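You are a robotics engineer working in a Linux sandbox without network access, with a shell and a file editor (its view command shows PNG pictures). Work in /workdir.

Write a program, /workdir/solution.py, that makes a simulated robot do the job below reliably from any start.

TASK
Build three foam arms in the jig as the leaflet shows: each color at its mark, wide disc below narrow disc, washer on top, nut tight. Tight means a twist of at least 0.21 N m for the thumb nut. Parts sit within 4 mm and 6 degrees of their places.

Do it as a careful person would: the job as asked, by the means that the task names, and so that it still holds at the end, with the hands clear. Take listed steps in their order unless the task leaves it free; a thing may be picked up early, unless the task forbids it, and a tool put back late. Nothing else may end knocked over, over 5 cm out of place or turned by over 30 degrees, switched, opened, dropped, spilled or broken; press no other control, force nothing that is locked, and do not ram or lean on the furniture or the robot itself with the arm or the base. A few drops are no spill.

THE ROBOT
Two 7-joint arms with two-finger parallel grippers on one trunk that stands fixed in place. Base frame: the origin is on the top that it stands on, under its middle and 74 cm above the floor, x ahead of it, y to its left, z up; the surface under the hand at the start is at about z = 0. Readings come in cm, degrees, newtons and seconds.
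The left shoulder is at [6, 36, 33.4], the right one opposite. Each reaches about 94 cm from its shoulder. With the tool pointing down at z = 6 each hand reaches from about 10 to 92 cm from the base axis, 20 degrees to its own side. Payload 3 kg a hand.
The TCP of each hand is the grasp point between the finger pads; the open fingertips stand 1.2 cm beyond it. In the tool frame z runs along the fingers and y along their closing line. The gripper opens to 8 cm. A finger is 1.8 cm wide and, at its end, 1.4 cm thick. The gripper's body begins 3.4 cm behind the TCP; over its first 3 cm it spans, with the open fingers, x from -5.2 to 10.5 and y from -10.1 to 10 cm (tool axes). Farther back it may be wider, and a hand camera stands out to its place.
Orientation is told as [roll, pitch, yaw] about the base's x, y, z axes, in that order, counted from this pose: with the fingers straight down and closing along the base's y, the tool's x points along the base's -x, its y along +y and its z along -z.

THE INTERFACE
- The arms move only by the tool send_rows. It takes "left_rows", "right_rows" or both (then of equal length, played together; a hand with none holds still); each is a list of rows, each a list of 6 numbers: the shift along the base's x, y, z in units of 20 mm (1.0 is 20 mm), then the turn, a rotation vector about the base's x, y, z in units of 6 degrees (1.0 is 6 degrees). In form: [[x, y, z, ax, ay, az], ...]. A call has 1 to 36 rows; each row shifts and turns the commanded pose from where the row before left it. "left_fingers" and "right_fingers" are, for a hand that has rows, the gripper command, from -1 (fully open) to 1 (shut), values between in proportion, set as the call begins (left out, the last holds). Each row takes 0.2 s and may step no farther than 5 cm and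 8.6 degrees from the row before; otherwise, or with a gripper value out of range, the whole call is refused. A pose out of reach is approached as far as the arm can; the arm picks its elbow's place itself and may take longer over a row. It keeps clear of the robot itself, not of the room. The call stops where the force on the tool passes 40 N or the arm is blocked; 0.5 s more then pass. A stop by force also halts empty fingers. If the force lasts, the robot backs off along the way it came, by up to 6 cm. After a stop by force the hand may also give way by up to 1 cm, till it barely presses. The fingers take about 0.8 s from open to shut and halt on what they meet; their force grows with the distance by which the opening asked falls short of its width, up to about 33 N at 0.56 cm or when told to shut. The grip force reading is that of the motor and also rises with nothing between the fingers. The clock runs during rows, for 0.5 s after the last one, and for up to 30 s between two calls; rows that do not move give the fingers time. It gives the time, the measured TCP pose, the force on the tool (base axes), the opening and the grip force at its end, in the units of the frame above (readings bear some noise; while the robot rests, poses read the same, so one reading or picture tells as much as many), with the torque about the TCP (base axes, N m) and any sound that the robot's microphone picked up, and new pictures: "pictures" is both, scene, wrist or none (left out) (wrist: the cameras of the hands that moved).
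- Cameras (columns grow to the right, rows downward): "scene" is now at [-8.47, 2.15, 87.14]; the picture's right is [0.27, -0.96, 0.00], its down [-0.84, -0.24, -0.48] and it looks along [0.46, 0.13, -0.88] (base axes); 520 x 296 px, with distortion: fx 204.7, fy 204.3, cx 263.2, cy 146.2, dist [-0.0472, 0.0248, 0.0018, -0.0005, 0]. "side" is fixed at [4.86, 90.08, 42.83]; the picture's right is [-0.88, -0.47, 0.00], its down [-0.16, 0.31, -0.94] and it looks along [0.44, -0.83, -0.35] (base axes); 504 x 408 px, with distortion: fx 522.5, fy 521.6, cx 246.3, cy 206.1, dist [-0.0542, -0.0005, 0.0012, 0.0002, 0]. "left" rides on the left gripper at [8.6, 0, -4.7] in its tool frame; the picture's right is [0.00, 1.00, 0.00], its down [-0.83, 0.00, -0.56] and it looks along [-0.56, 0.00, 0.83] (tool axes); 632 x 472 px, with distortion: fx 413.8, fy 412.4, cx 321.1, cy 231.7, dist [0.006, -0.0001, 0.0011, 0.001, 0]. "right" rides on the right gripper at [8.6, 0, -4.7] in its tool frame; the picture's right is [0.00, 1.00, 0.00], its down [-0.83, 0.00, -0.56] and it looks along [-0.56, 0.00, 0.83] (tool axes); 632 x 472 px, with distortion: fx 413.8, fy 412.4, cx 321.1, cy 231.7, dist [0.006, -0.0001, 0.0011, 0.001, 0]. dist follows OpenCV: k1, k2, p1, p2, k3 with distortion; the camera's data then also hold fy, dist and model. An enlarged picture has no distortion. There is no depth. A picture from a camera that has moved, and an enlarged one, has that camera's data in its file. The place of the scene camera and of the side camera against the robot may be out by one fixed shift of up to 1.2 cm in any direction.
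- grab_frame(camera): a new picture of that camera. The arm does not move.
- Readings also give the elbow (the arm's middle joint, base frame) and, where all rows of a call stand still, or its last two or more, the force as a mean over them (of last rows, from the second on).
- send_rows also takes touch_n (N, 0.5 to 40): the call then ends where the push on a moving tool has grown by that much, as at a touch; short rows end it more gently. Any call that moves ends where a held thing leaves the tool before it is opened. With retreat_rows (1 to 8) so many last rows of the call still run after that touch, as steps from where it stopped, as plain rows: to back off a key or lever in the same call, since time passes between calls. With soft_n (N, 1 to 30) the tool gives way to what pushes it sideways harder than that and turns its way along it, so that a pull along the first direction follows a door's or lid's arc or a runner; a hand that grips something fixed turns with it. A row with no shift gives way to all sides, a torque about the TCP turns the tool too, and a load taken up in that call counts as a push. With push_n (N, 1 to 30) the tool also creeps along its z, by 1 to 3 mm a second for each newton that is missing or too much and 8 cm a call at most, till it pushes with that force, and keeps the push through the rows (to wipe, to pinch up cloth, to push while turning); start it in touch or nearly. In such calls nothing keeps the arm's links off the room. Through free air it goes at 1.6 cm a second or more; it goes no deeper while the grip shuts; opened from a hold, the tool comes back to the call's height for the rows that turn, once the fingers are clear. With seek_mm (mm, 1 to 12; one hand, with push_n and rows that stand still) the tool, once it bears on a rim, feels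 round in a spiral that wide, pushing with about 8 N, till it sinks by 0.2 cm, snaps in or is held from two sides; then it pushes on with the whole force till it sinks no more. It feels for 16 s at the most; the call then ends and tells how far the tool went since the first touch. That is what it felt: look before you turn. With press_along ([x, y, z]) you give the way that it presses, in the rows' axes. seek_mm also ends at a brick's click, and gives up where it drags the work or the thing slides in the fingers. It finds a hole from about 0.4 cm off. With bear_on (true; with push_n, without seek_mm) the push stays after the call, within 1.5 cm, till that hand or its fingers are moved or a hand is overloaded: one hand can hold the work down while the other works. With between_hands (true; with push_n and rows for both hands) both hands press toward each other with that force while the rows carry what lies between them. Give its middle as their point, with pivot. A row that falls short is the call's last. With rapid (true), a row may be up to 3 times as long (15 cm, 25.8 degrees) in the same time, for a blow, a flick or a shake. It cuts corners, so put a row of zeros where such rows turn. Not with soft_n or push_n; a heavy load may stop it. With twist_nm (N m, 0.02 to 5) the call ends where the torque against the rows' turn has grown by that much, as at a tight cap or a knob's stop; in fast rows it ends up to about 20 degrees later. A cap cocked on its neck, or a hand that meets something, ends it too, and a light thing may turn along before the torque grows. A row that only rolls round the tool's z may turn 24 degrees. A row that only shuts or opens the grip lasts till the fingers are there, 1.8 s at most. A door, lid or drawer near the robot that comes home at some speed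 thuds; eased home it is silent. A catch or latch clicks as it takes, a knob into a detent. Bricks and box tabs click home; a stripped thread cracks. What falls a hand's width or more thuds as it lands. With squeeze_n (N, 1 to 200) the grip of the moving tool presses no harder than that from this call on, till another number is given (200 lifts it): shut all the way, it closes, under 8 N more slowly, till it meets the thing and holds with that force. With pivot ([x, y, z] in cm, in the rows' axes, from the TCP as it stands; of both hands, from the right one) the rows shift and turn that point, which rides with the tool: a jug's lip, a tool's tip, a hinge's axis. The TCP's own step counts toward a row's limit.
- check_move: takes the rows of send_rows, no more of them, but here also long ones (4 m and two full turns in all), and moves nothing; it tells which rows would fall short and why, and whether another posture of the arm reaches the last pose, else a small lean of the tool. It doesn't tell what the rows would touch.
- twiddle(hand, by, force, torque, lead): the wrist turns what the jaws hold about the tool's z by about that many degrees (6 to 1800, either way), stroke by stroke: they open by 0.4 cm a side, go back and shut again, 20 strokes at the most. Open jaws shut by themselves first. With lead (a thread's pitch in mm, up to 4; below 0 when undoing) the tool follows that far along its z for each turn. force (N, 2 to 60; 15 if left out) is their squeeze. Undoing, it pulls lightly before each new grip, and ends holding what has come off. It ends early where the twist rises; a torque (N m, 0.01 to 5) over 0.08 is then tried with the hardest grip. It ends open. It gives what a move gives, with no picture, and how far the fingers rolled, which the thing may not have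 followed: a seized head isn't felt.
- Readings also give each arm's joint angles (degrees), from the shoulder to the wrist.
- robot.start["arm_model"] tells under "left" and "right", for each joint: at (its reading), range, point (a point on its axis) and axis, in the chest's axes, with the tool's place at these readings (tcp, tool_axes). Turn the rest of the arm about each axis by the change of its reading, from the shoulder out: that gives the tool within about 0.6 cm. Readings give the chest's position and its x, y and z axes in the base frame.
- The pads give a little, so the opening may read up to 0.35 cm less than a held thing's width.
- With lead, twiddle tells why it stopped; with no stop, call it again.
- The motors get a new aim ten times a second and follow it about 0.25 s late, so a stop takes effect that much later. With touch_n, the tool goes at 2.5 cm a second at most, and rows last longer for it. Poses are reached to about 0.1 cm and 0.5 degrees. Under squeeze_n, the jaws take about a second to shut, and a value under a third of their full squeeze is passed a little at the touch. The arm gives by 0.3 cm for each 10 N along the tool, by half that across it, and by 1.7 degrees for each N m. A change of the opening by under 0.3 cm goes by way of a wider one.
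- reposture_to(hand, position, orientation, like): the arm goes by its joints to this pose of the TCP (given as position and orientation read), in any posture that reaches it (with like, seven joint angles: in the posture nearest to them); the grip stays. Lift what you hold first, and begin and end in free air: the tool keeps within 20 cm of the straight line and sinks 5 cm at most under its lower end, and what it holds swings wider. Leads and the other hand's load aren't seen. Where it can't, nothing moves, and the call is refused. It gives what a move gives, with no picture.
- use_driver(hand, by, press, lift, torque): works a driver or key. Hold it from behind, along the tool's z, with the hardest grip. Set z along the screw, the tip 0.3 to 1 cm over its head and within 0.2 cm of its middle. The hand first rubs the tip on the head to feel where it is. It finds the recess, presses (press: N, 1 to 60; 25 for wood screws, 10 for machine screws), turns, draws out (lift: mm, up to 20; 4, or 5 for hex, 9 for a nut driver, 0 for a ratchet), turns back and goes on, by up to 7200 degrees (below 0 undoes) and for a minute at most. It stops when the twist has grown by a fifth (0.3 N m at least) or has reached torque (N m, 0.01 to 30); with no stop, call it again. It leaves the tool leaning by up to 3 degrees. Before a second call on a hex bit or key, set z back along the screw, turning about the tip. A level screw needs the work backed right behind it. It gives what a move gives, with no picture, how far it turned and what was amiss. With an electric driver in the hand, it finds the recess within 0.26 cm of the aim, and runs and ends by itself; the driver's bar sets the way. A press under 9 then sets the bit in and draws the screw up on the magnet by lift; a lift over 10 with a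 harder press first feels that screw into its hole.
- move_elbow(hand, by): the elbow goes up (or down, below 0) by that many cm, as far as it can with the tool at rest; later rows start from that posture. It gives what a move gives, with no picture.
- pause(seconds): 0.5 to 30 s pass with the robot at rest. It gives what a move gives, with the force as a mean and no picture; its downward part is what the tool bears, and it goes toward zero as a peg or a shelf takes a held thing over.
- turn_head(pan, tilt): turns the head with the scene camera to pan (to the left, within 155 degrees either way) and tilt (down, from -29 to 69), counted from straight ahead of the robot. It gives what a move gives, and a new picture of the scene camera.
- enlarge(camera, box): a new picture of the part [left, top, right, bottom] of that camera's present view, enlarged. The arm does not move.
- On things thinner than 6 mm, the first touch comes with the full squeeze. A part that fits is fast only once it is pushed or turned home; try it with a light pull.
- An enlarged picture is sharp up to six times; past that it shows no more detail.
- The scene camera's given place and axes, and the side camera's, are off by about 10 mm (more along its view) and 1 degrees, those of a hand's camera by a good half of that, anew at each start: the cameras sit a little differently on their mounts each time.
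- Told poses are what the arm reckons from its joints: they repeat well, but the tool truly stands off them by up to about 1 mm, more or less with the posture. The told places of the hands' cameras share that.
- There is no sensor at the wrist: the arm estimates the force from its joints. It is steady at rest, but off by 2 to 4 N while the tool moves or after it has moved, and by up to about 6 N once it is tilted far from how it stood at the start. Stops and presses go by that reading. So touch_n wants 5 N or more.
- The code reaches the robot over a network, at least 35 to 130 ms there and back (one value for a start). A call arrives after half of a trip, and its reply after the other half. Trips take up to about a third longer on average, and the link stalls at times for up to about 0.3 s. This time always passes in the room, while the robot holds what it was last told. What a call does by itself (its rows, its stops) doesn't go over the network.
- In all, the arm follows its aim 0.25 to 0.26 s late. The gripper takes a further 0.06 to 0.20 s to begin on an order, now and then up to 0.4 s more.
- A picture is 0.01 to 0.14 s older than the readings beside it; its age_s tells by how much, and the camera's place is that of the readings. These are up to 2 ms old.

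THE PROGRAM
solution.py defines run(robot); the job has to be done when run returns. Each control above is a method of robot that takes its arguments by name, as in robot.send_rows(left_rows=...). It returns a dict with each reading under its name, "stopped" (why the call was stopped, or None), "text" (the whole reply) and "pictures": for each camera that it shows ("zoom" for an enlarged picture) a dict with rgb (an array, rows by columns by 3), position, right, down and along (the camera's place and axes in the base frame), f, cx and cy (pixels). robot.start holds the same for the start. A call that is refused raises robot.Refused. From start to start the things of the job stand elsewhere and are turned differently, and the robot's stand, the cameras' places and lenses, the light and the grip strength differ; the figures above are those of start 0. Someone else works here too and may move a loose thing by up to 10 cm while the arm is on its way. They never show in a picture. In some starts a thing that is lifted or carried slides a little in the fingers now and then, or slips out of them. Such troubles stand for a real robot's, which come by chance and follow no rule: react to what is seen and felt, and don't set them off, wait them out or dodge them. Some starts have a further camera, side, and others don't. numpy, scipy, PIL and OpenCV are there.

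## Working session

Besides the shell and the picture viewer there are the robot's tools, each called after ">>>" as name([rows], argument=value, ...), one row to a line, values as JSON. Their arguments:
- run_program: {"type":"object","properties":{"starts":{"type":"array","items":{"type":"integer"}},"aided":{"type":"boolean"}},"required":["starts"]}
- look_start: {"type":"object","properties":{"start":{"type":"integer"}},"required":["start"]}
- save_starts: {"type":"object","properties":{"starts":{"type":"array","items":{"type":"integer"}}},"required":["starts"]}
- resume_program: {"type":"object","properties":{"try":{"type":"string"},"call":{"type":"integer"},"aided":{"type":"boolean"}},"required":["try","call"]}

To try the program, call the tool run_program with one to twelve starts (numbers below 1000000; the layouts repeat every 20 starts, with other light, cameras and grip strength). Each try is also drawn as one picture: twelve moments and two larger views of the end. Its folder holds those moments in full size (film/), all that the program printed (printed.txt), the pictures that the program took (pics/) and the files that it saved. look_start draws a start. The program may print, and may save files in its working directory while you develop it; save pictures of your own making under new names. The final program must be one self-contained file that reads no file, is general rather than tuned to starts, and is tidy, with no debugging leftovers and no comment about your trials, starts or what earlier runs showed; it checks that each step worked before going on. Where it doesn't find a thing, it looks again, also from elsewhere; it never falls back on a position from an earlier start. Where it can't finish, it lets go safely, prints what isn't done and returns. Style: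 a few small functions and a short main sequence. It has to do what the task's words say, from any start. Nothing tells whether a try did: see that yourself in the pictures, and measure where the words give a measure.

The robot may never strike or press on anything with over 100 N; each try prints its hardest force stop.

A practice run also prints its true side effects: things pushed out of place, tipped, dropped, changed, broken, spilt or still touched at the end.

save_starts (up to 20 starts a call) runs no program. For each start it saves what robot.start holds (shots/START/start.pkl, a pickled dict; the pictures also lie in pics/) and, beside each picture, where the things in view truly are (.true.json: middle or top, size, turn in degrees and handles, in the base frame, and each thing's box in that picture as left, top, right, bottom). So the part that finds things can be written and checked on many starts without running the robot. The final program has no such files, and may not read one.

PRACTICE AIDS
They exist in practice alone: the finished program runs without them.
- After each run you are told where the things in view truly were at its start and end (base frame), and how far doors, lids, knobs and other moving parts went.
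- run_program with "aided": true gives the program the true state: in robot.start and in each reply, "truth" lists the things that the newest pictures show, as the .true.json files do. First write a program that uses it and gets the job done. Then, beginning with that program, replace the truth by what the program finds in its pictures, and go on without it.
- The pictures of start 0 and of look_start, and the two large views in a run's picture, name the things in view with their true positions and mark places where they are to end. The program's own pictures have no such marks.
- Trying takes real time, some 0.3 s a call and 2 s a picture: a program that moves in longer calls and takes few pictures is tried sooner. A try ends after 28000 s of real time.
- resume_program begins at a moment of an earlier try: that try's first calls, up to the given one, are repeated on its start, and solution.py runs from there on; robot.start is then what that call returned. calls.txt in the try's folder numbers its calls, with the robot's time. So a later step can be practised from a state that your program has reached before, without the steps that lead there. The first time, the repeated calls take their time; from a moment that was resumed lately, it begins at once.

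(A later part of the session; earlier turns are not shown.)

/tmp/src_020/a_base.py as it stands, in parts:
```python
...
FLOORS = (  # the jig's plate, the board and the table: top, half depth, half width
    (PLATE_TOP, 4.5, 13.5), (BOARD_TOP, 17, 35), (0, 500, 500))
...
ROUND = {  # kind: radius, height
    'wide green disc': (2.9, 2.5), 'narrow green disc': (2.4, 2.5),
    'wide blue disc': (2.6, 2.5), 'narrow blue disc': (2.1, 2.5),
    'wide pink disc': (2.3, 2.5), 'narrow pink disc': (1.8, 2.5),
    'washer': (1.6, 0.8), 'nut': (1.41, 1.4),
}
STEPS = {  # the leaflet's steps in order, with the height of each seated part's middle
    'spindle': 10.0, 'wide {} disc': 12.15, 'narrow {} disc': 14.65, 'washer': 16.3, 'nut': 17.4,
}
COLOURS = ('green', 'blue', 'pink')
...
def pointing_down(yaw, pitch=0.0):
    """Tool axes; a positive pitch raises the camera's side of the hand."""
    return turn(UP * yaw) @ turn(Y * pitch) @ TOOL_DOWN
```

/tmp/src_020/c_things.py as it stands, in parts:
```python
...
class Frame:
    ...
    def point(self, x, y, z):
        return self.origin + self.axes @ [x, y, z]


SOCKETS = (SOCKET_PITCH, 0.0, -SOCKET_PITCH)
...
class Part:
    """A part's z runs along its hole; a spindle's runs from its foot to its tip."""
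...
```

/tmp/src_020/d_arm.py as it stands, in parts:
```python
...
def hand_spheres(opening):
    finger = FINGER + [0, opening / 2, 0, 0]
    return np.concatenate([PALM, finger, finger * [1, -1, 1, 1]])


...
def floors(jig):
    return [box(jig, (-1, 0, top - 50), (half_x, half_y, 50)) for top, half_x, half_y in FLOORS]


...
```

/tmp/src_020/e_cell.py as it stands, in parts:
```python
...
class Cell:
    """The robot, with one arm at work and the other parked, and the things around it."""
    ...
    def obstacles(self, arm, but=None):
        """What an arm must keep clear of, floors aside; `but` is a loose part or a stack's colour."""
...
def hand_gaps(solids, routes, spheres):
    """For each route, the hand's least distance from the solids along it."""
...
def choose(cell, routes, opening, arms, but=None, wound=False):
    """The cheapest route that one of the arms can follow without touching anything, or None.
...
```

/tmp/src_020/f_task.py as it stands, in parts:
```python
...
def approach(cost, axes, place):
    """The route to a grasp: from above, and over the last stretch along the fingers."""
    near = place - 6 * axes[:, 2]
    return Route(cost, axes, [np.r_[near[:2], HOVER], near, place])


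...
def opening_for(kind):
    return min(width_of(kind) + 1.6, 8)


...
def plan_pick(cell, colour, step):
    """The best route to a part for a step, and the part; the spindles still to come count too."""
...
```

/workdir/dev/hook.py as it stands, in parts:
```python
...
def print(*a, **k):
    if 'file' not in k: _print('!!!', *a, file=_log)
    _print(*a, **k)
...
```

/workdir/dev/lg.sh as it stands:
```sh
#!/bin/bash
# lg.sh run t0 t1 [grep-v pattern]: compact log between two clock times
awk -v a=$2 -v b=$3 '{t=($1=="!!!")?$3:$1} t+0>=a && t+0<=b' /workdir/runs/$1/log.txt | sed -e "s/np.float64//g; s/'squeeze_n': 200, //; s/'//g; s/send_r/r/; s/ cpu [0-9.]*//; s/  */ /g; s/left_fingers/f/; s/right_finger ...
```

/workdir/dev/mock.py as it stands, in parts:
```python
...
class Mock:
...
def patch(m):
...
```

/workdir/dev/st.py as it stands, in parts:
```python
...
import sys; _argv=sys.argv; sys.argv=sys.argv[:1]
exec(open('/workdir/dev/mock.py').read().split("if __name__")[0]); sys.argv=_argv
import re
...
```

View /workdir/m.png

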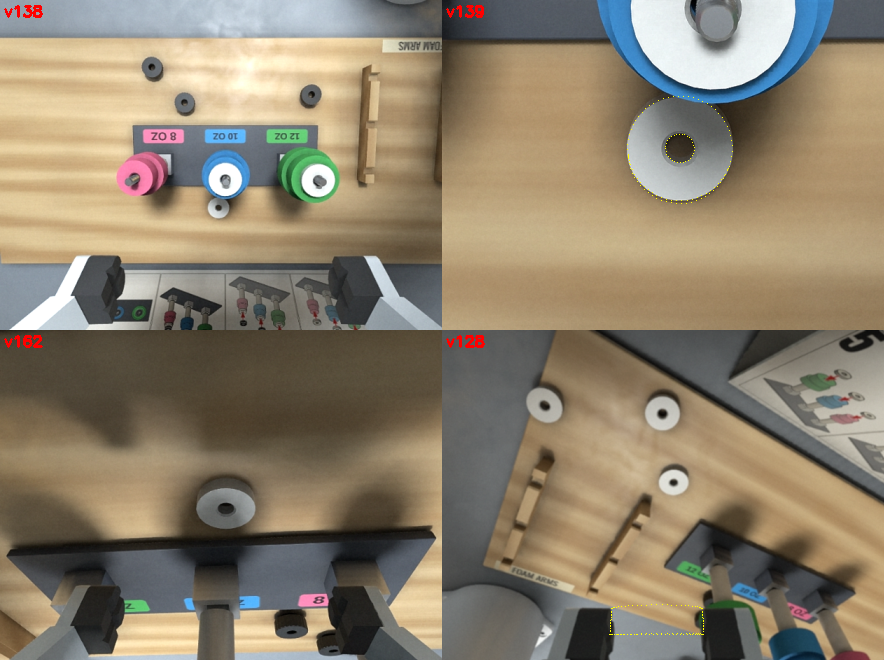

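```bash
cd /workdir && cat > dev/pk.py <<'E'
import re,sys,glob
for run in sorted(glob.glob('runs/%s_start*'%sys.argv[1])):
    out=[];cur=None;z=None
    for l in open(run+'/log.txt'):
        if '=====' in l:
            w=l.split(); cur=[w[2][0]+w[3][:2],[]]; out.append(cur)
        m=re.search(r'#\d+ send_r (\w) (\d+) (\{.*?\}) \[(.*?)\] q.*F \[(.*?)\]',l)
        if m and cur:
            p=[float(a) for a in m[4].split(',')]; F=[float(a) for a in m[5].split(',')]
            if "'touch_n': 9" in m[3] and p[2]>15: cur[1].append('%d/%d%s'%(round((z-p[2])*100),F[2]-F0,'s'*('stopped' in l))); cur[0]=cur[0][:3]+m[1]
            z=p[2]; F0=F[2]
    print(run[9:],' '.join('%s:%s'%(a,','.join(b[:5])+('..%d'%len(b) if len(b)>5 else '')) for a,b in out if b)[:330])
E
python3 dev/pk.py 020
```

```text
start40 gwil:103/0 bwil:105/0 pwil:104/0 gnar:112/0 bnar:100/0 pnar:100/2 gwar:115/1 bwal:106/0
start42 gwir:98/0 bwil:105/0 pwil:102/1 gnar:96/0 bnar:95/0 pnal:102/0 gwal:114/0 bwal:112/0 pwar:103/0 gnul:90/4 bnul:89/1 pnul:83/5
start44 gwir:114/0 bwir:103/0 pwir:107/0 gnar:120/0 bnar:110/0 pnal:99/3 gwal:104/0 bwal:110/0 pwal:92/1 gnur:80/3 bnul:96/3 pnul:99/1
start45 gwil:23/1s,30/2s,30/0s,25/1s,36/1s..14 gwil:28/0s,35/3s,39/0s,33/1s,31/0s..14 gwil:24/0s,33/0s,27/1s,28/1s,31/0s..14 gwil:31/0s,26/0s,27/1s,29/2s,32/1s..14 gwil:27/1s,30/1s,33/0s,25/1s,27/2s..14 gwil:32/0s,32/1s,26/0s,33/2s,29/1s..14 gwil:31/1s,22/1s,36/0s,32/0s,31/1s..14 gwil:24/2s,31/1s,33/2s,33/0s,28/1s..14 gwil:24/0s,35/0s,3
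start47 gwil:110/-1 bwil:103/0 pwil:118/0 gnal:103/-1 bnal:96/0 pnal:103/0 gwal:100/0 bwal:118/0 pwal:114/1 gnul:97/1 bnur:89/2 pnur:92/4
start48 gwil:110/1 bwil:103/0 pwil:101/0 gnar:107/1 bnar:119/0 pnal:106/1 gwal:93/1 bwal:102/0 pwal:100/0 gnul:88/5 bnul:91/3 pnur:92/4
start50 gwil:100/-1 bwil:94/2 pwil:84/-1 gnar:117/0 bnar:113/0 pnal:106/0 gwal:113/0 bwal:106/1 pwal:113/-1 gnul:25/1s,33/0s,99/1 bnul:96/4 pnul:24/0s,93/2
start52 gwir:101/0 bwir:104/0 pwir:93/0 gnar:88/0 bnar:109/0 pnal:111/1 gwal:108/0 bwal:89/0 pwal:104/1 gnul:89/4 bnul:83/3 pnul:92/6
start53 gwil:114/0 bwil:93/0 pwil:116/0 gnal:115/0 bnal:103/0 pnal:97/0 gwal:96/0 bwal:99/1 pwal:42/0s,46/0s,107/1 gnur:103/2 bnur:102/3 pnur:82/3
start54 gwil:97/2 bwil:102/0 pwil:107/1 gnal:104/-1 bnal:121/0 pnal:103/0 gwal:110/-1 bwal:105/1 pwal:107/0 gnul:90/0 bnul:91/2 pnur:90/5
start57 gwil:110/1 bwil:114/1 pwil:109/1 gnar:114/0 bnar:104/-1 pnar:116/0 gwar:103/-1 bwal:98/1 pwal:71/7 pwal:96/3 gnur:68/4 bnur:87/5 pnur:75/7
start59 gwil:108/1 bwil:94/1 pwil:99/0 gnal:103/0 bnar:111/0 pnal:110/0 gwal:117/0 bwal:94/0 pwal:112/0 gnur:91/2 bnur:92/3 pnur:96/3
```

```bash
cd /workdir && for r in runs/01[5679]_start* runs/020_start*; do grep -H "left the tool" $r/log.txt | sed -E 's/runs.//; s/.log.txt//; s/q \[.*\] F.*w / w /; s/stopped.*//' | cut -c1-120; grep -h "slipped" $r/log.txt; done; bash dev/lg.sh 020_start52 337 375 | grep -E "washer \[.*-> washer|refit"
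```

```text
!!! At 112 s: the spindle slipped out of the fingers.
!!! At 137 s: the spindle slipped out of the fingers.
!!! At 340 s: the narrow blue disc slipped out of the fingers.
019_start26: 207.5    #175 repost l 0 {} [36.07, -0.0, 23.02]  w the measured one
!!! At 208 s: the wide green disc slipped out of the fingers.
019_start29: 374.9    #321 repost l 0 {} [39.14, 7.82, 24.0]  w the measured one
!!! At 376 s: the washer slipped out of the fingers.
019_start36: 757.2    #548 repost l 0 {} [28.67, -0.75, 24.92]  w the measured one
!!! At 758 s: the nut slipped out of the fingers.
019_start39: 476.1    #409 repost l 0 {} [37.16, 15.07, 24.07]  w the measured one
!!! At 477 s: the washer slipped out of the fingers.
020_start40: 400.8    #335 repost l 0 {} [37.27, 2.22, 24.4]  w the measured one
!!! At 402 s: the washer slipped out of the fingers.
020_start47: 367.9    #298 repost l 0 {} [48.94, 28.96, 24.0]  w the measured one
!!! At 369 s: the washer slipped out of the fingers.
020_start52: 335.8    #289 repost l 0 {} [36.77, 4.67, 24.0]  w the measured one
!!! At 337 s: the washer slipped out of the fingers.
 344.1 identify v133 washer [47.54 24.22 2.4 ] -> washer [47.87 24.57 1.6 ] tilt 0.0 sh 0.99 
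 344.1 identify v134 washer [44.74 19.42 2.4 ] -> washer [44.83 19.8 1.6 ] tilt 0.0 sh 0.97 
 344.1 identify v135 washer [44.34 7.02 2.4 ] -> washer [44.34 6.99 1.6 ] tilt 0.0 sh 0.96 
 357.2 refit v144 washer [44.87 19.78 1.6 ] tilt 0.0 sh 0.98 moved [ 0.03 -0.02 0. ]
 358.6 refit v145 washer [44.87 19.79 1.6 ] tilt 0.0 sh 0.98 moved [0. 0.01 0. ]
```

```bash
cd /workdir && cat dev/mock.py
```

```text
"""kinematic mock + truth vision, to debug planner and logic"""
import sys,glob,json,pickle,time,copy,os
import numpy as np
os.chdir('/workdir')
exec(''.join(open(f).read() for f in sorted(glob.glob('/workdir/src/[a-f]_*.py'))))
np.set_printoptions(precision=1,suppress=True,linewidth=220)
def kind_of(n): return 'spindle' if 'spindle' in n else n.replace('foam ','').replace('thick ','').replace('thumb ','')
def truth(s):
    seen={}
    for f in glob.glob(f'shots/{s}/pics/*.true.json'):
        for t in json.load(open(f))['things']: seen[(t['name'],tuple(t['centre']))]=t
    T=list(seen.values()); sp=[t for t in T if 'spindle' in t['name']]
    jx=max(t['centre'][0] for t in sp)-2; jy=sp[0]['centre'][1]-25
    parts=[]
    for t in T:
        c=np.array(t['centre'],float)
        if 'leaflet' in t['name']: leaf=Frame(np.array([c[0]-9.6,c[1],0]),0); continue
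        k=kind_of(t['name'])
        if k=='spindle': ax=lying_axes(-Y)
        else:
            d=c[:2]-[jx,jy]; e=abs(d)-[17,35]; out=np.zeros(3); i=np.argmin(abs(e)); out[i]=np.sign(d[i])
            ax=turn(np.cross(UP,out)*t['tilt'])
        parts.append(Part(k,c,ax,1.0))
    return Frame(np.array([jx+1,jy,0.]),0),leaf,parts
class Mock:
    class Refused(Exception): pass
    def __init__(s,n,verbose=False):
        s.start=pickle.load(open(f'shots/{n}/start.pkl','rb')); s.jig,s.leaf,s.parts=truth(n)
        s.arms={h:Arm(s.start,h) for h in('left','right')}
        s.q={h:s.arms[h].rest.copy() for h in s.arms}; s.w={h:8. for h in s.arms}; s.held={h:None for h in s.arms}
        s.t=0; s.verbose=verbose; s.cpu=time.process_time(); s.cpus=[]; s.log=[]; s.calls=0
    def pose(s,h):
        p,R=s.arms[h].chain(s.q[h][None])[:2]; return p[0],R[0]
    def enter(s):
        d=time.process_time()-s.cpu; s.t+=d+.1; s.cpus.append(d); s.calls+=1
    def reply(s,text=''):
        r={'stopped':None,'text':text,'clock':s.t,'pictures':{}}
        for h in s.arms:
            p,R=s.pose(h); r[h+'_position']=p.tolist(); r[h+'_orientation']=Rotation.from_matrix(R@TOOL_DOWN).as_euler('xyz',degrees=True).tolist()
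            r[h+'_grip_width']=s.w[h]; r[h+'_joint angles']=s.q[h].tolist(); r[h+'_contact_force']=[0,0,0]; r[h+'_moment']=[0,0,0]
            if s.held[h]:
                part,rel=s.held[h]; n=rel.out_of(p,R); part.centre,part.axes=n.centre,n.axes
        s.cpu=time.process_time(); return r
    def reposture_to(s,hand,position,orientation,like):
        s.enter(); d=abs(s.q[hand]-like).max(); s.t+=1.2+d/45; s.q[hand]=np.array(like)
        if s.verbose: print(f'{s.t:6.1f} repost',hand,np.array(position),np.array(like).round())
        return s.reply()
    def step_to(s,h,p,R):
        q,ok=s.arms[h].solve(p[None],R[None],s.q[h][None],12); s.q[h]=q[0]
        if not ok[0]: print('   !! row not reached',h,p,q[0])
    def send_rows(s,**k):
        s.enter(); h='left' if 'left_rows' in k else 'right'; rows=np.array(k[h+'_rows']); assert 1<=len(rows)<=36
        p,R=s.pose(h)
        if h+'_fingers' in k:
            w=(1-k[h+'_fingers'])*4; assert -1<=k[h+'_fingers']<=1; s.t+=.6
            if w>s.w[h]+.05 and s.held[h]:
                part=s.held[h][0]; s.held[h]=None
                if np.linalg.norm((part.centre-s.jig.origin)[0])<1 and part.centre[2]>9:
                    st=[x for x in STEPS if x.split(' {} ')[0]==part.kind.split()[0]][0]
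                    if s.verbose or part.tilt>2: print('   released',part.kind,part.centre,'tilt %.0f'%part.tilt)
                    part.centre=np.r_[part.centre[:2],part.centre[2] if st=='nut' else STEPS[st]]; part.axes=np.eye(3)
                else:
                    print('   laid down',part.kind,part.centre,'tilt %.0f'%part.tilt)
                    if part.kind!='spindle': part.axes=np.eye(3); part.centre[2]=1.2+ROUND[part.kind][1]/2
            if w<.5:
                near=min(s.parts,key=lambda x:np.linalg.norm(x.centre-p))
                if np.linalg.norm(near.centre-p)<1.7: s.held[h]=near,near.into(p,R); w=width_of(near.kind)-.07
            s.w[h]=w
        for r in rows:
            roll_only=np.linalg.norm(r[:3])<1e-6 and np.linalg.norm(np.cross(unit(r[3:]),R[:,2]))<.02
            assert np.linalg.norm(r[:3])*2<=5 and np.linalg.norm(r[3:])*6<=(24 if roll_only else 8.6),r
            p=p+r[:3]*2; R=turn(r[3:]*6)@R
            if abs(r).max()>0: s.step_to(h,p,R)
        if 'push_n' in k and s.held[h]:
            part=s.held[h][0]; floor={'spindle':10,'nut':18.1,'washer':16.3}.get(part.kind,14.65)
            s.step_to(h,p-UP*np.clip(part.centre[2]-floor,0,1.3),R)
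        s.t+=.2*len(rows)+.5
        if s.verbose>1: print(f'{s.t:6.1f} rows',h,len(rows),p,s.q[h].round(),{a:b for a,b in k.items() if 'rows' not in a})
        return s.reply()
    def twiddle(s,hand,**k):
        s.enter(); s.t+=12; s.w[hand]=3.6
        if s.held[hand]: s.held[hand][0].centre[2]=17.4
        s.held[hand]=None; return s.reply('stopped: the twist at the wrist rose to the torque asked for')
    def picture(s,h):
        p,R=s.pose(h); c=s.start['pictures'][h]; p0,R0=pose_in(s.start,h); M=R@R0.T
        return {**c,'position':p+M@(c['position']-p0),**{k:M@c[k] for k in('right','down','along')}}
    def grab_frame(s,camera): s.enter(); s.cpu=time.process_time(); return {'pictures':{camera:s.picture(camera)}}
    def enlarge(s,camera,box): s.enter(); s.cpu=time.process_time(); return {'pictures':{'zoom':s.picture(camera)}}
def patch(m):
    g=globals()
    g['spot_jig']=lambda v:m.jig
    g['fit_jig']=lambda *a:(m.jig,np.zeros(6),1)
    g['fit_mount']=lambda *a:(m.jig,np.zeros(6))
    g['colour_cast']=lambda *a:np.zeros(2)
    g['read_marks']=lambda *a:dict(green=9.,blue=0.,pink=-9.)
    g['fit_leaflet']=lambda *a:m.leaf
    g['has_colour']=lambda *a:True
    def near(kind,c):
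        p=min((p for p in m.parts if p.kind==kind),key=lambda p:np.linalg.norm(p.centre-c)); return copy.deepcopy(p)
    def fit_part(view,part,*a):
        p=near(part.kind,part.centre)
        if np.linalg.norm(p.centre-part.centre)>1.5: return Part(part.kind,part.centre,part.axes,0.1)
        return Part(p.kind,p.centre,swing(part.axis,p.axis*np.sign(p.axis@part.axis))@part.axes,1.)
    g['fit_part']=fit_part
    g['sightings']=lambda view,free,*a:[(p.kind,p.centre,None) for p in m.parts if p.centre[2]<6 and view.shows(view.project(p.centre))]
    g['identify']=lambda view,jig,kind,point,*a:near(kind,point)
if __name__=='__main__':
    verbose=int(os.environ.get('V',0))
    for n in map(int,sys.argv[1:]):
        m=Mock(n,verbose); patch(m); print('== start',n,m.jig.origin,len(m.parts))
        if len(m.parts)<15: print('   (only',len(m.parts),'parts known)')
        run(m); c=np.array(m.cpus); print('   time %.0f calls %d cpu %.0f max %.1f'%(m.t,m.calls,c.sum(),c.max()))
```

```bash
cd /workdir && for a in "26 195 260" "29 365 420" "36 745 800" "39 465 520"; do set -- $a; echo "-- $1"; W=130 bash dev/lg.sh 019_start$1 $2 $3 | grep -E "held|refit|!!!" | head -6; done; grep -l "spindle slipped" runs/*/log.txt
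```

```text
-- 26
 197.6 refit v86 wide green disc [ 24.21 -24.67 2.45] tilt 0.0 sh 0.97 ERR [ 0.01 0.03 -0.05] tt 0 moved [ 0. -0. 0.]
 199.0 refit v87 wide green disc [ 24.18 -24.69 2.45] tilt 0.0 sh 0.95 ERR [-0.02 0.01 -0.05] tt 0 moved [-0.03 -0.02 0. ]
 205.3 held v88 wide green disc [ 24.21 -24.68 23.24] tilt 0.2 sh 0.99 ERR [0.01 0.02 0.04] tt 0 intool [0.06 0.01 0.7 ] [-0. -0.0
 207.5 #175 repost l 0 [36.07, -0.0, 23.02] F [0.9, 0.2, 0.2] Mz -0.03 w 0.0 heard: thud stopped (left hand): the held thing left 
!!! At 208 s: the wide green disc slipped out of the fingers.
 257.1 refit v142 wide green disc [ 25.47 -22.32 2.45] tilt 0.0 sh 0.98 ERR [-0.03 0.08 -0.05] tt 0 moved [0. 0.05 0. ]
-- 29
 365.4 refit v133 washer [51.73 38.63 1.6 ] tilt 0.0 sh 0.99 ERR [-0.07 0.13 0. ] tt 0 moved [-0.27 -0.02 0. ]
 366.7 refit v134 washer [51.77 38.68 1.6 ] tilt 0.0 sh 0.91 ERR [-0.03 0.18 0. ] tt 0 moved [0.05 0.04 0. ]
 372.6 held v135 washer [51.78 38.67 23.06] tilt 0.2 sh 0.78 ERR [-0.02 0.17 0.06] tt 0 intool [ 0.03 -0.03 0.96] [ 0. -0.01 -1. ]
 374.9 #321 repost l 0 [39.14, 7.82, 24.0] F [-1.2, -1.3, -0.7] Mz -0.04 w 0.0 heard: thud stopped (left hand): the held thing lef
!!! At 376 s: the washer slipped out of the fingers.
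 410.1 refit v167 washer [51.28 32.48 1.6 ] tilt 0.0 sh 0.99 ERR [-0.22 0.08 0. ] tt 0 moved [-0.37 -0.06 0. ]
-- 36
 745.8 refit v170 nut [21.32 4.6 1.9 ] tilt 0.0 sh 0.80 ERR [ 0.02 0. -0. ] tt 0 moved [0.04 0.03 0. ]
 752.4 held v171 nut [21.27 4.61 23.32] tilt 0.1 sh 0.89 ERR [-0.03 0.01 0.02] tt 0 intool [-0.01 0.01 0.71] [ 0. -0. -1.]
 757.2 #548 repost l 0 [28.67, -0.75, 24.92] F [-0.8, 1.0, -1.6] Mz -0.22 w 0.0 heard: thud stopped (left hand): the held thing le
!!! At 758 s: the nut slipped out of the fingers.
 778.2 refit v187 nut [26.29 0.66 1.9 ] tilt 0.0 sh 0.89 ERR [-0.01 -0.04 -0. ] tt 0 moved [ 0.01 -0.02 0. ]
 779.7 refit v188 nut [26.31 0.66 1.9 ] tilt 0.0 sh 0.83 ERR [ 0.01 -0.04 -0. ] tt 0 moved [0.02 0. 0. ]
-- 39
 466.4 refit v125 washer [47.11 38.43 1.6 ] tilt 0.0 sh 0.97 ERR [0.01 0.13 0. ] tt 0 moved [-0.06 0.09 0. ]
 467.9 refit v126 washer [47.14 38.43 1.6 ] tilt 0.0 sh 0.98 ERR [0.04 0.13 0. ] tt 0 moved [0.03 0. 0. ]
 473.8 held v127 washer [47.05 38.53 22.97] tilt 0.2 sh 0.87 ERR [ 0.05 0.13 -0.03] tt 0 intool [-0.04 -0.08 1.04] [ 0. -0. -1.]
 476.1 #409 repost l 0 [37.16, 15.07, 24.07] F [-1.8, -0.8, 0.8] Mz 0.09 w 0.0 heard: thud stopped (left hand): the held thing lef
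!!! At 477 s: the washer slipped out of the fingers.
 500.9 refit v143 washer [46.47 33.8 1.6 ] tilt 0.0 sh 1.00 ERR [-0.03 -0.1 0. ] tt 0 moved [-0.07 -0.29 0. ]
runs/015_start17/log.txt
```

```bash
cd /workdir && cat > dev/n26.py <<'E'
"""map of where a dropped part can be grasped"""
import sys
sys.argv,args=sys.argv[:1],sys.argv[1:]
exec(open('/workdir/dev/mock.py').read().split("if __name__")[0])
n,step=int(args[0]),args[1]
m=Mock(n); patch(m); cell=Cell(m); cell.jig=m.jig; cell.leaflet=m.leaf; cell.marks=dict(green=9.,blue=0.,pink=-9.)
cell.slots=[p for p in m.parts if p.kind=='spindle']
names=list(STEPS); k=names.index(step)
for c in COLOURS: cell.stacks[c]=names[:k]
kind=step.format('green')
for x in eval(args[2]):
    line=''
    for y in eval(args[3]):
        r,h=ROUND[kind]
        lev=next(top for top,hx,hy in FLOORS if abs(x+1)<hx and abs(y)<hy)
        if abs(x)<1.45+r and min(abs(y-s) for s in SOCKETS)<1.45+r: line+='   #'; continue
        cell.loose=[Part(kind,m.jig.point(x,y,lev+h/2),np.eye(3),1.)]
        route,_=plan_pick(cell,'green',step)
        line+='   .' if route is None else '%4.0f'%route.cost
    print('%5.1f'%x,line,flush=True)
E
cd dev; (OMP_NUM_THREADS=1 python3 -u n26.py 0 washer "[15,12,9,7,5.5,4.5,3.2,0,-3.2,-4.5,-6,-8]" "[0,2,4.5,9,13,15]" > /tmp/a.txt &  OMP_NUM_THREADS=1 python3 -u n26.py 0 nut "[15,12,9,7,5.5,4.5,3.2,0,-3.2,-4.5,-6,-8]" "[0,2,4.5,9,13,15]" > /tmp/b.txt; wait); paste /tmp/a.txt /tmp/b.txt
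```

```text
 15.0    7   7   6  13   7   6	 15.0    8   8   7  58   8   7
 12.0    7   7   9   8   6   6	 12.0   10   8  10  10   8   7
  9.0    7   6   6   7   7   6	  9.0    8   7   7   9   8   7
  7.0   10  10   9  10   7   8	  7.0   58  57  57  58  55   9
  5.5    .   .  12   .   9   8	  5.5    .   .  60   .  57  55
  4.5    .   .  11   .  10   9	  4.5    .   .  60   .  59  56
  3.2    .   .   .   .  11  10	  3.2    .   .  64   .  60  58
  0.0    #   #   .   #   .  12	  0.0    #   #   .   #   .  61
 -3.2    .   .   .   .   .  11	 -3.2    .   .   .   .   .  59
 -4.5    .   .  12   .   .  11	 -4.5    .   .  62  77  67  59
 -6.0    .   .   .   .  17   9	 -6.0   64  64  63   .  63  57
 -8.0    7   7   6   8   7   7	 -8.0   55  55   8  55   9   7
```

```bash
cd /workdir && cat > dev/n27.py <<'E'
import sys
sys.argv,args=sys.argv[:1],sys.argv[1:]
exec(open('/workdir/dev/mock.py').read().split("if __name__")[0])
n,step=int(args[0]),args[1]
m=Mock(n); patch(m); cell=Cell(m); cell.jig=m.jig; cell.leaflet=m.leaf; cell.marks=dict(green=9.,blue=0.,pink=-9.)
cell.slots=[p for p in m.parts if p.kind=='spindle']
names=list(STEPS); k=names.index(step)
for c in COLOURS: cell.stacks[c]=names[:k]
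kind=step.format('green')
def grasps(part):
    for yaw,lean,depth,aside in itertools.product(range(0,360,15),range(-75,76,5),(0.5,0.75,1.0,1.15,1.3,1.45),(0,-.4,.4,-.8,.8)):
        axes=pointing_down(yaw,lean); r=approach(0,axes,part.centre-axes@[aside,0,depth]); r.p=(yaw,lean,depth,aside); yield r
for x,y in eval(args[2]):
    r,h=ROUND[kind]; lev=next(top for top,hx,hy in FLOORS if abs(x+1)<hx and abs(y)<hy)
    part=Part(kind,m.jig.point(x,y,lev+h/2),np.eye(3),1.); cell.loose=[part]
    R=list(grasps(part)); sp=hand_spheres(opening_for(kind))
    g=np.concatenate([hand_gaps(floors(cell.jig),R[i:i+200],sp) for i in range(0,len(R),200)]); R=[r for r,a in zip(R,g) if a>0.1]; n1=len(R)
    S=cell.obstacles(cell.arms[0],part)
    g=np.concatenate([hand_gaps(S,R[i:i+200],sp) for i in range(0,len(R),200)])
    o=np.argsort(-g)[:3]; print((x,y),n1,(g>.1).sum(),[(R[i].p,round(g[i],2)) for i in o])
    R=[r for r,a in zip(R,g) if a>0.1]
    for r in R: r.cost=abs(r.p[1])/6+6*abs(r.p[2]-.75)+2*abs(r.p[3])
    b=choose(cell,R,opening_for(kind),cell.arms,but=part) if R else None
    print('    ->',b and (b.arm.name,round(b.cost),[r.p for r in R if r.stops is b.stops]),flush=True)
E
cd dev; (OMP_NUM_THREADS=1 python3 -u n27.py 0 washer "[(-6,0),(-4.5,0),(-3.2,0),(-3.2,4.5),(0,4.5),(3.2,0),(3.2,4.5),(5.5,0)]" > /tmp/a.txt &  OMP_NUM_THREADS=1 python3 -u n27.py 0 nut "[(-6,9),(-4.5,0),(-3.2,0),(-3.2,4.5),(0,4.5),(3.2,0),(5.5,0)]" > /tmp/b.txt; wait); cat /tmp/a.txt /tmp/b.txt | sed 's/np.float64//g'
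```

```text
(-6, 0) 105 21 [((0, -25, 1.45, -0.4), (1.95)), ((0, -20, 1.45, -0.8), (1.68)), ((0, -30, 1.45, 0.8), (1.29))]
    -> ('right', 10, [(0, -15, 1.3, -0.8)])
(-4.5, 0) 5285 14 [((0, -30, 1.45, -0.8), (1.2)), ((0, -30, 1.45, -0.4), (0.8)), ((0, -25, 1.45, -0.8), (0.68))]
    -> None
(-3.2, 0) 5264 0 [((0, -30, 1.45, 0), (-0.62)), ((345, -30, 1.45, 0), (-0.67)), ((15, -30, 1.45, 0), (-0.67))]
    -> None
(-3.2, 4.5) 5274 0 [((0, -30, 1.3, 0), (0.08)), ((0, -30, 1.45, 0), (0.06)), ((15, -30, 1.45, 0), (0.05))]
    -> None
(0, 4.5) 5253 0 [((0, 35, 1.45, -0.4), (-1.36)), ((180, 35, 1.45, -0.4), (-1.36)), ((0, 35, 1.3, -0.4), (-1.39))]
    -> None
(3.2, 0) 5365 0 [((180, -30, 1.45, -0.4), (-0.28)), ((180, -30, 1.3, -0.4), (-0.29)), ((180, -25, 1.0, -0.8), (-0.52))]
    -> None
(3.2, 4.5) 5373 4 [((180, -25, 1.45, -0.8), (0.16)), ((180, -25, 1.0, -0.8), (0.15)), ((180, -25, 1.3, -0.8), (0.15))]
    -> ('left', 12, [(180, -25, 1.0, -0.8)])
(5.5, 0) 940 8 [((0, 50, 1.45, -0.4), (0.18)), ((180, -15, 1.45, -0.4), (0.17)), ((195, -15, 1.45, -0.8), (0.17))]
    -> ('left', 12, [(180, -15, 1.3, -0.4)])
(-6, 9) 869 54 [((0, -25, 1.15, -0.4), (1.53)), ((0, -25, 1.3, -0.4), (1.5)), ((0, -25, 1.45, -0.4), (1.47))]
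    -> ('right', 10, [(0, -15, 1.0, -0.8)])
(-4.5, 0) 8268 63 [((0, -30, 1.45, -0.8), (1.05)), ((0, -30, 1.15, -0.8), (1.05)), ((0, -30, 1.3, -0.8), (1.05))]
    -> None
(-3.2, 0) 8263 0 [((0, -30, 1.45, -0.8), (-0.02)), ((15, -30, 1.45, -0.8), (-0.06)), ((345, -30, 1.45, -0.8), (-0.06))]
    -> None
(-3.2, 4.5) 8287 16 [((0, -30, 1.45, -0.8), (0.55)), ((15, -30, 1.45, -0.8), (0.47)), ((180, 60, 1.45, -0.8), (0.47))]
    -> ('right', 24, [(0, -25, 1.45, -0.8)])
(0, 4.5) 8270 0 [((0, 30, 1.45, 0.8), (-1.37)), ((180, 30, 1.45, 0.8), (-1.37)), ((0, -30, 1.45, -0.8), (-1.39))]
    -> None
(3.2, 0) 8351 0 [((165, -30, 1.45, -0.8), (-0.12)), ((195, -30, 1.45, -0.8), (-0.12)), ((0, 60, 1.45, -0.8), (-0.24))]
    -> None
(5.5, 0) 2317 18 [((0, 55, 1.45, -0.8), (0.92)), ((345, 55, 1.45, -0.8), (0.52)), ((15, 55, 1.45, -0.8), (0.52))]
    -> ('left', 10, [(180, -15, 1.0, -0.4)])
```

```bash
cd /workdir && W=260 bash dev/lg.sh 020_start50 440 560 | grep -A45 "green nut" | tail -42 | cut -c1-230
```

```text
(no output)
```

```bash
cd /workdir && grep -h twiddl runs/020_start*/log.txt | head -2 | cut -c1-600; for r in runs/019_start* runs/020_start*; do echo -n "${r:5}: "; grep -h twiddl $r/log.txt | sed -E 's/.*rolled ([^0-9]*)([-0-9]+).*/\2/' | tr '\n' ' ' | cut -c1-100; echo; done
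```

```text
 628.7    #498 twiddl l 0 {'by': 150, 'force': 33, 'torque': 0.33, 'lead': 1.25} [31.02, 9.01, 18.31] q [ 57 -16 -11 161  -5  35 -63] F [-0.4, 0.2, 0.0] Mz 0.03 w 4.21 fingers rolled: 2.0 strokes: 2 stopped: the twist at the wrist rose to the torque asked for
 791.5    #592 twiddl l 0 {'by': 150, 'force': 33, 'torque': 0.33, 'lead': 1.25} [31.01, -0.05, 18.15] q [ 36  -4  19 149   3  35 -76] F [-0.6, 0.2, 0.9] Mz 0.0 w 4.18 fingers rolled: 150.0 strokes: 3
019_start21:  602.1    #474 twiddl l 0 {'by': 150, 'force': 33, 'torque': 0.33, 'lead': 1.25} [35.91, 13.95, 18.2

019_start22:  659.8    #517 twiddl l 0 {'by': 150, 'force': 33, 'torque': 0.33, 'lead': 1.25} [30.98, 8.97, 18.25

019_start23:  562.7    #440 twiddl l 0 {'by': 150, 'force': 33, 'torque': 0.33, 'lead': 1.25} [35.9, 8.96, 18.22]

019_start24:  513.3    #409 twiddl r 0 {'by': 150, 'force': 33, 'torque': 0.33, 'lead': 1.25} [31.02, 8.96, 18.17

019_start25:  873.9    #732 twiddl l 0 {'by': 150, 'force': 33, 'torque': 0.33, 'lead': 1.25} [36.03, 13.97, 18.2

019_start26:  590.3    #495 twiddl l 0 {'by': 150, 'force': 33, 'torque': 0.33, 'lead': 1.25} [35.99, 14.06, 18.2

019_start29:  565.2    #462 twiddl l 0 {'by': 150, 'force': 33, 'torque': 0.33, 'lead': 1.25} [35.98, 13.9, 18.25

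019_start30: 
019_start32: 
019_start36:  588.2    #452 twiddl l 0 {'by': 150, 'force': 33, 'torque': 0.33, 'lead': 1.25} [35.96, 13.92, 18.2

019_start37:  557.4    #428 twiddl r 0 {'by': 150, 'force': 33, 'torque': 0.33, 'lead': 1.25} [35.9, 23.9, 18.19]

019_start39: 
020_start40: 
020_start42:  628.7    #498 twiddl l 0 {'by': 150, 'force': 33, 'torque': 0.33, 'lead': 1.25} [31.02, 9.01, 18.31

020_start44:  574.7    #436 twiddl r 0 {'by': 150, 'force': 33, 'torque': 0.33, 'lead': 1.25} [31.01, 8.89, 18.24

020_start45: 
020_start47:  578.9    #457 twiddl l 0 {'by': 150, 'force': 33, 'torque': 0.33, 'lead': 1.25} [35.95, 14.03, 18.2

020_start48:  564.1    #432 twiddl l 0 {'by': 150, 'force': 33, 'torque': 0.33, 'lead': 1.25} [36.1, 14.01, 18.21

020_start50:  543.4    #424 twiddl l 0 {'by': 150, 'force': 33, 'torque': 0.33, 'lead': 1.25} [31.01, 8.92, 18.24

020_start52:  539.9    #436 twiddl l 0 {'by': 150, 'force': 33, 'torque': 0.33, 'lead': 1.25} [36.18, 4.01, 18.22

020_start53:  544.9    #413 twiddl r 0 {'by': 150, 'force': 33, 'torque': 0.33, 'lead': 1.25} [36.06, 14.07, 18.2

020_start54:  523.8    #398 twiddl l 0 {'by': 150, 'force': 33, 'torque': 0.33, 'lead': 1.25} [35.99, 14.01, 18.2

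020_start57:  614.1    #483 twiddl r 0 {'by': 150, 'force': 33, 'torque': 0.33, 'lead': 1.25} [35.96, 23.97, 18.2

020_start59:  618.3    #457 twiddl r 0 {'by': 150, 'force': 33, 'torque': 0.33, 'lead': 1.25} [35.87, 14.02, 18.2
```

```bash
cd /workdir && for r in runs/019_start* runs/020_start*; do echo -n "${r:5}: "; grep -h "twiddl" $r/log.txt | sed -E 's/.*twiddl (.).*rolled: ([-0-9.]+) strokes: ([0-9]+)(.{0,20}).*/\1\2\/\3\4;/; s/ stopped: the twist.*;/S;/' | tr '\n' ' ' | cut -c1-120; echo; done; W=200 bash dev/lg.sh 020_start50 455 550 | grep -v sight_stack | tail -44
```

```text
019_start21: l55.0/2S; l12.0/2S; r52.0/2S; 

019_start22: l11.0/2S; l2.0/2S; l22.0/2S; 

019_start23: l150.0/3; l22.0/2S; r150.0/3; r38.0/2S; r150.0/2; r52.0/3S; 

019_start24: r150.0/3; r32.0/2S; l150.0/3; l37.0/2S; l12.0/2S; 

019_start25: l11.0/2S; l12.0/2S; r2.0/2S; 

019_start26: l150.0/2; l41.0/3S; r2.0/2S; r150.0/3; r37.0/2S; 

019_start29: l12.0/2S; r2.0/2S; r150.0/3; r22.0/2S; 

019_start30: 
019_start32: 
019_start36: l11.0/2S; r9.0/2S; l150.0/2; l28.0/2S; 

019_start37: r150.0/2; r150.0/4; r30.0/2S; r27.0/2S; r150.0/3; r48.0/2S; 

019_start39: 
020_start40: 
020_start42: l2.0/2S; l150.0/3; l28.0/2S; l11.0/2S; 

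020_start44: r12.0/2S; l150.0/3; l38.0/2S; l150.0/3; l42.0/2S; 

020_start45: 
020_start47: l150.0/2; l34.0/3S; r12.0/2S; r150.0/3; r150.0/3; r150.0/2; r28.0/2S; 

020_start48: l34.0/2S; l12.0/2S; r34.0/2S; 

020_start50: l29.0/2S; l150.0/3; l22.0/2S; l150.0/3; l22.0/2S; 

020_start52: l12.0/2S; l150.0/2; l38.0/2S; l150.0/2; l22.0/2S; 

020_start53: r12.0/2S; r150.0/3; r27.0/2S; r150.0/3; r22.0/2S; 

020_start54: l150.0/2; l42.0/2S; l150.0/3; l38.0/2S; r44.0/2S; 

020_start57: r150.0/2; r55.0/2S; r150.0/2; r38.0/2S; r150.0/3; r32.0/2S; 

020_start59: r150.0/2; r22.0/2S; r150.0/3; r28.0/2S; r150.0/3; r150.0/3; r150.0/2; r12.0/2S; 

 455.6 #384 r l 12 {push_n: 4} [30.94, 8.95, 18.87] F [1.0, 0.1, 3.9] Mz 0.03 w 2.69
 456.6 #385 r l 1 {f: -0.1} [30.95, 8.96, 18.77] F [1.2, 0.9, 0.7] Mz 0.05 w 4.38
 459.6 #386 r l 12 [30.92, 8.93, 18.81] F [-1.2, 0.1, 0.3] Mz 0.13 w 4.38
 460.4 #387 r l 1 {f: -0.1} [31.01, 8.94, 18.86] F [-1.0, -0.2, 0.8] Mz 0.13 w 4.38
 462.3 #388 r l 1 {squeeze_n: 10, f: 1.0} [31.01, 8.94, 18.86] F [-0.6, -0.4, 0.5] Mz 0.14 w 2.78
 465.3 #389 r l 12 [30.96, 8.95, 18.8] F [0.5, -0.4, 0.2] Mz 0.12 w 2.78
 466.2 #390 r l 1 {f: -0.1} [30.96, 8.95, 18.8] F [-0.2, -0.8, -0.3] Mz 0.11 w 4.38
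 469.2 #391 r l 12 [30.97, 8.98, 18.79] F [1.2, 1.1, -1.0] Mz 0.11 w 4.38
 469.9 #392 r l 1 {f: -0.1} [30.98, 8.86, 18.8] F [1.2, 1.1, 1.3] Mz 0.08 w 4.38
 472.1 #393 r l 1 {squeeze_n: 10, f: 1.0} [30.99, 8.85, 18.79] F [-0.9, 0.3, 0.8] Mz 0.08 w 2.69
 475.1 #394 r l 12 [30.99, 8.91, 18.79] F [0.4, 0.3, -0.9] Mz 0.14 w 2.69
 476.0 #395 r l 1 {f: -0.1} [30.99, 8.91, 18.79] F [0.1, -0.1, -0.2] Mz 0.13 w 4.38
 479.0 #396 r l 12 [31.02, 8.88, 18.77] F [0.3, -1.2, 0.8] Mz 0.18 w 4.38
 479.7 #397 r l 1 {f: -0.1} [30.89, 8.95, 18.77] F [-0.3, -1.3, -0.6] Mz 0.17 w 4.38
 481.7 #398 r l 1 {squeeze_n: 10, f: 1.0} [30.89, 8.96, 18.77] F [-0.5, -1.5, -0.6] Mz 0.19 w 2.78
 484.6 #399 r l 12 [30.94, 8.92, 18.69] F [0.7, -0.6, 1.0] Mz 0.06 w 2.78
 485.6 #400 r l 1 {f: -0.1} [30.95, 8.92, 18.69] F [1.3, -0.9, 0.9] Mz 0.02 w 4.38
 488.6 #401 r l 12 [30.94, 8.95, 18.69] F [-0.6, -1.1, -2.7] Mz 0.14 w 4.38
 489.3 #402 r l 1 {f: -0.1} [30.93, 8.89, 18.59] F [0.8, -0.6, -1.4] Mz 0.15 w 4.38
 491.3 #403 r l 1 {squeeze_n: 10, f: 1.0} [30.93, 8.9, 18.62] F [0.9, -0.9, -1.1] Mz 0.14 w 2.69
 494.2 #404 r l 12 [30.95, 8.91, 18.56] F [0.8, -0.5, 0.1] Mz 0.01 w 2.69
 495.2 #405 r l 1 {f: -0.1} [30.95, 8.92, 18.55] F [-1.2, -0.5, 0.2] Mz 0.01 w 4.38
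 498.1 #406 r l 12 [30.91, 8.93, 18.59] F [-0.7, -0.1, 0.6] Mz 0.02 w 4.38
 498.9 #407 r l 1 {f: -0.1} [31.02, 8.9, 18.46] F [-0.6, 0.5, -0.1] Mz 0.04 w 4.38
 500.8 #408 r l 1 {squeeze_n: 10, f: 1.0} [31.02, 8.9, 18.46] F [-0.3, 1.3, -0.7] Mz 0.01 w 2.78
 503.8 #409 r l 12 [30.99, 8.89, 18.44] F [1.5, -1.5, -0.2] Mz 0.08 w 2.78
 504.8 #410 r l 1 {f: -0.1} [31.0, 8.9, 18.46] F [0.1, -1.3, -0.5] Mz 0.05 w 4.38
 507.7 #411 r l 12 [30.99, 8.86, 18.49] F [-0.3, -1.1, 0.4] Mz 0.1 w 4.38
 508.5 #412 r l 1 {f: -0.1} [30.96, 8.9, 18.38] F [-1.4, -1.3, 0.4] Mz 0.13 w 4.38
 510.6 #413 r l 1 {squeeze_n: 10, f: 1.0} [30.96, 8.9, 18.37] F [-1.2, -1.1, 1.1] Mz 0.12 w 2.69
 513.5 #414 r l 12 [31.0, 8.98, 18.31] F [-0.1, 0.0, -0.6] Mz 0.18 w 2.69
 514.5 #415 r l 1 {f: -0.1} [31.01, 8.97, 18.31] F [0.8, -0.9, -0.1] Mz 0.16 w 4.38
 517.4 #416 r l 12 [31.03, 8.98, 18.3] F [-1.1, 1.4, -1.9] Mz 0.1 w 4.38
 518.2 #417 r l 1 {f: -0.1} [30.91, 8.88, 18.32] F [-0.1, 1.6, -2.9] Mz 0.09 w 4.38
 520.1 #418 r l 1 {squeeze_n: 10, f: 1.0} [30.91, 8.88, 18.31] F [0.0, 1.5, -3.1] Mz 0.11 w 2.78
 523.1 #419 r l 12 [30.96, 8.93, 18.31] F [0.3, 1.7, -0.7] Mz 0.25 w 2.72
 524.2 #420 r l 1 {f: -0.1} [30.86, 8.89, 18.31] F [2.1, 0.4, -2.2] Mz 0.1 w 4.42
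 527.4 #421 r l 12 [30.91, 8.91, 18.34] F [0.9, -0.3, -0.3] Mz 0.12 w 4.42
 528.2 #422 r l 1 {f: -0.1} [30.98, 8.91, 18.25] F [0.8, -1.1, -1.9] Mz 0.21 w 4.42
 529.8 #423 r l 1 {f: 1.0} [30.98, 8.9, 18.26] F [0.4, -0.5, -2.1] Mz 0.21 w 2.69
 543.4 #424 twiddl l 0 {by: 150, force: 33, torque: 0.33, lead: 1.25} [31.01, 8.92, 18.24] F [0.6, 0.7, -0.8] Mz 0.12 w 4.26 fingers rolled: 29.0 strokes: 2 stopped: the twist at the wrist rose to the
 544.6 #425 r l 1 {f: -0.1} [31.01, 8.92, 18.23] F [0.8, 0.6, -1.0] Mz 0.14 w 4.45
 545.6 #426 r l 2 [30.94, 8.96, 23.99] F [1.1, -0.2, -1.3] Mz -0.04 w 4.45
 545.6 ===== blue nut call 427
```

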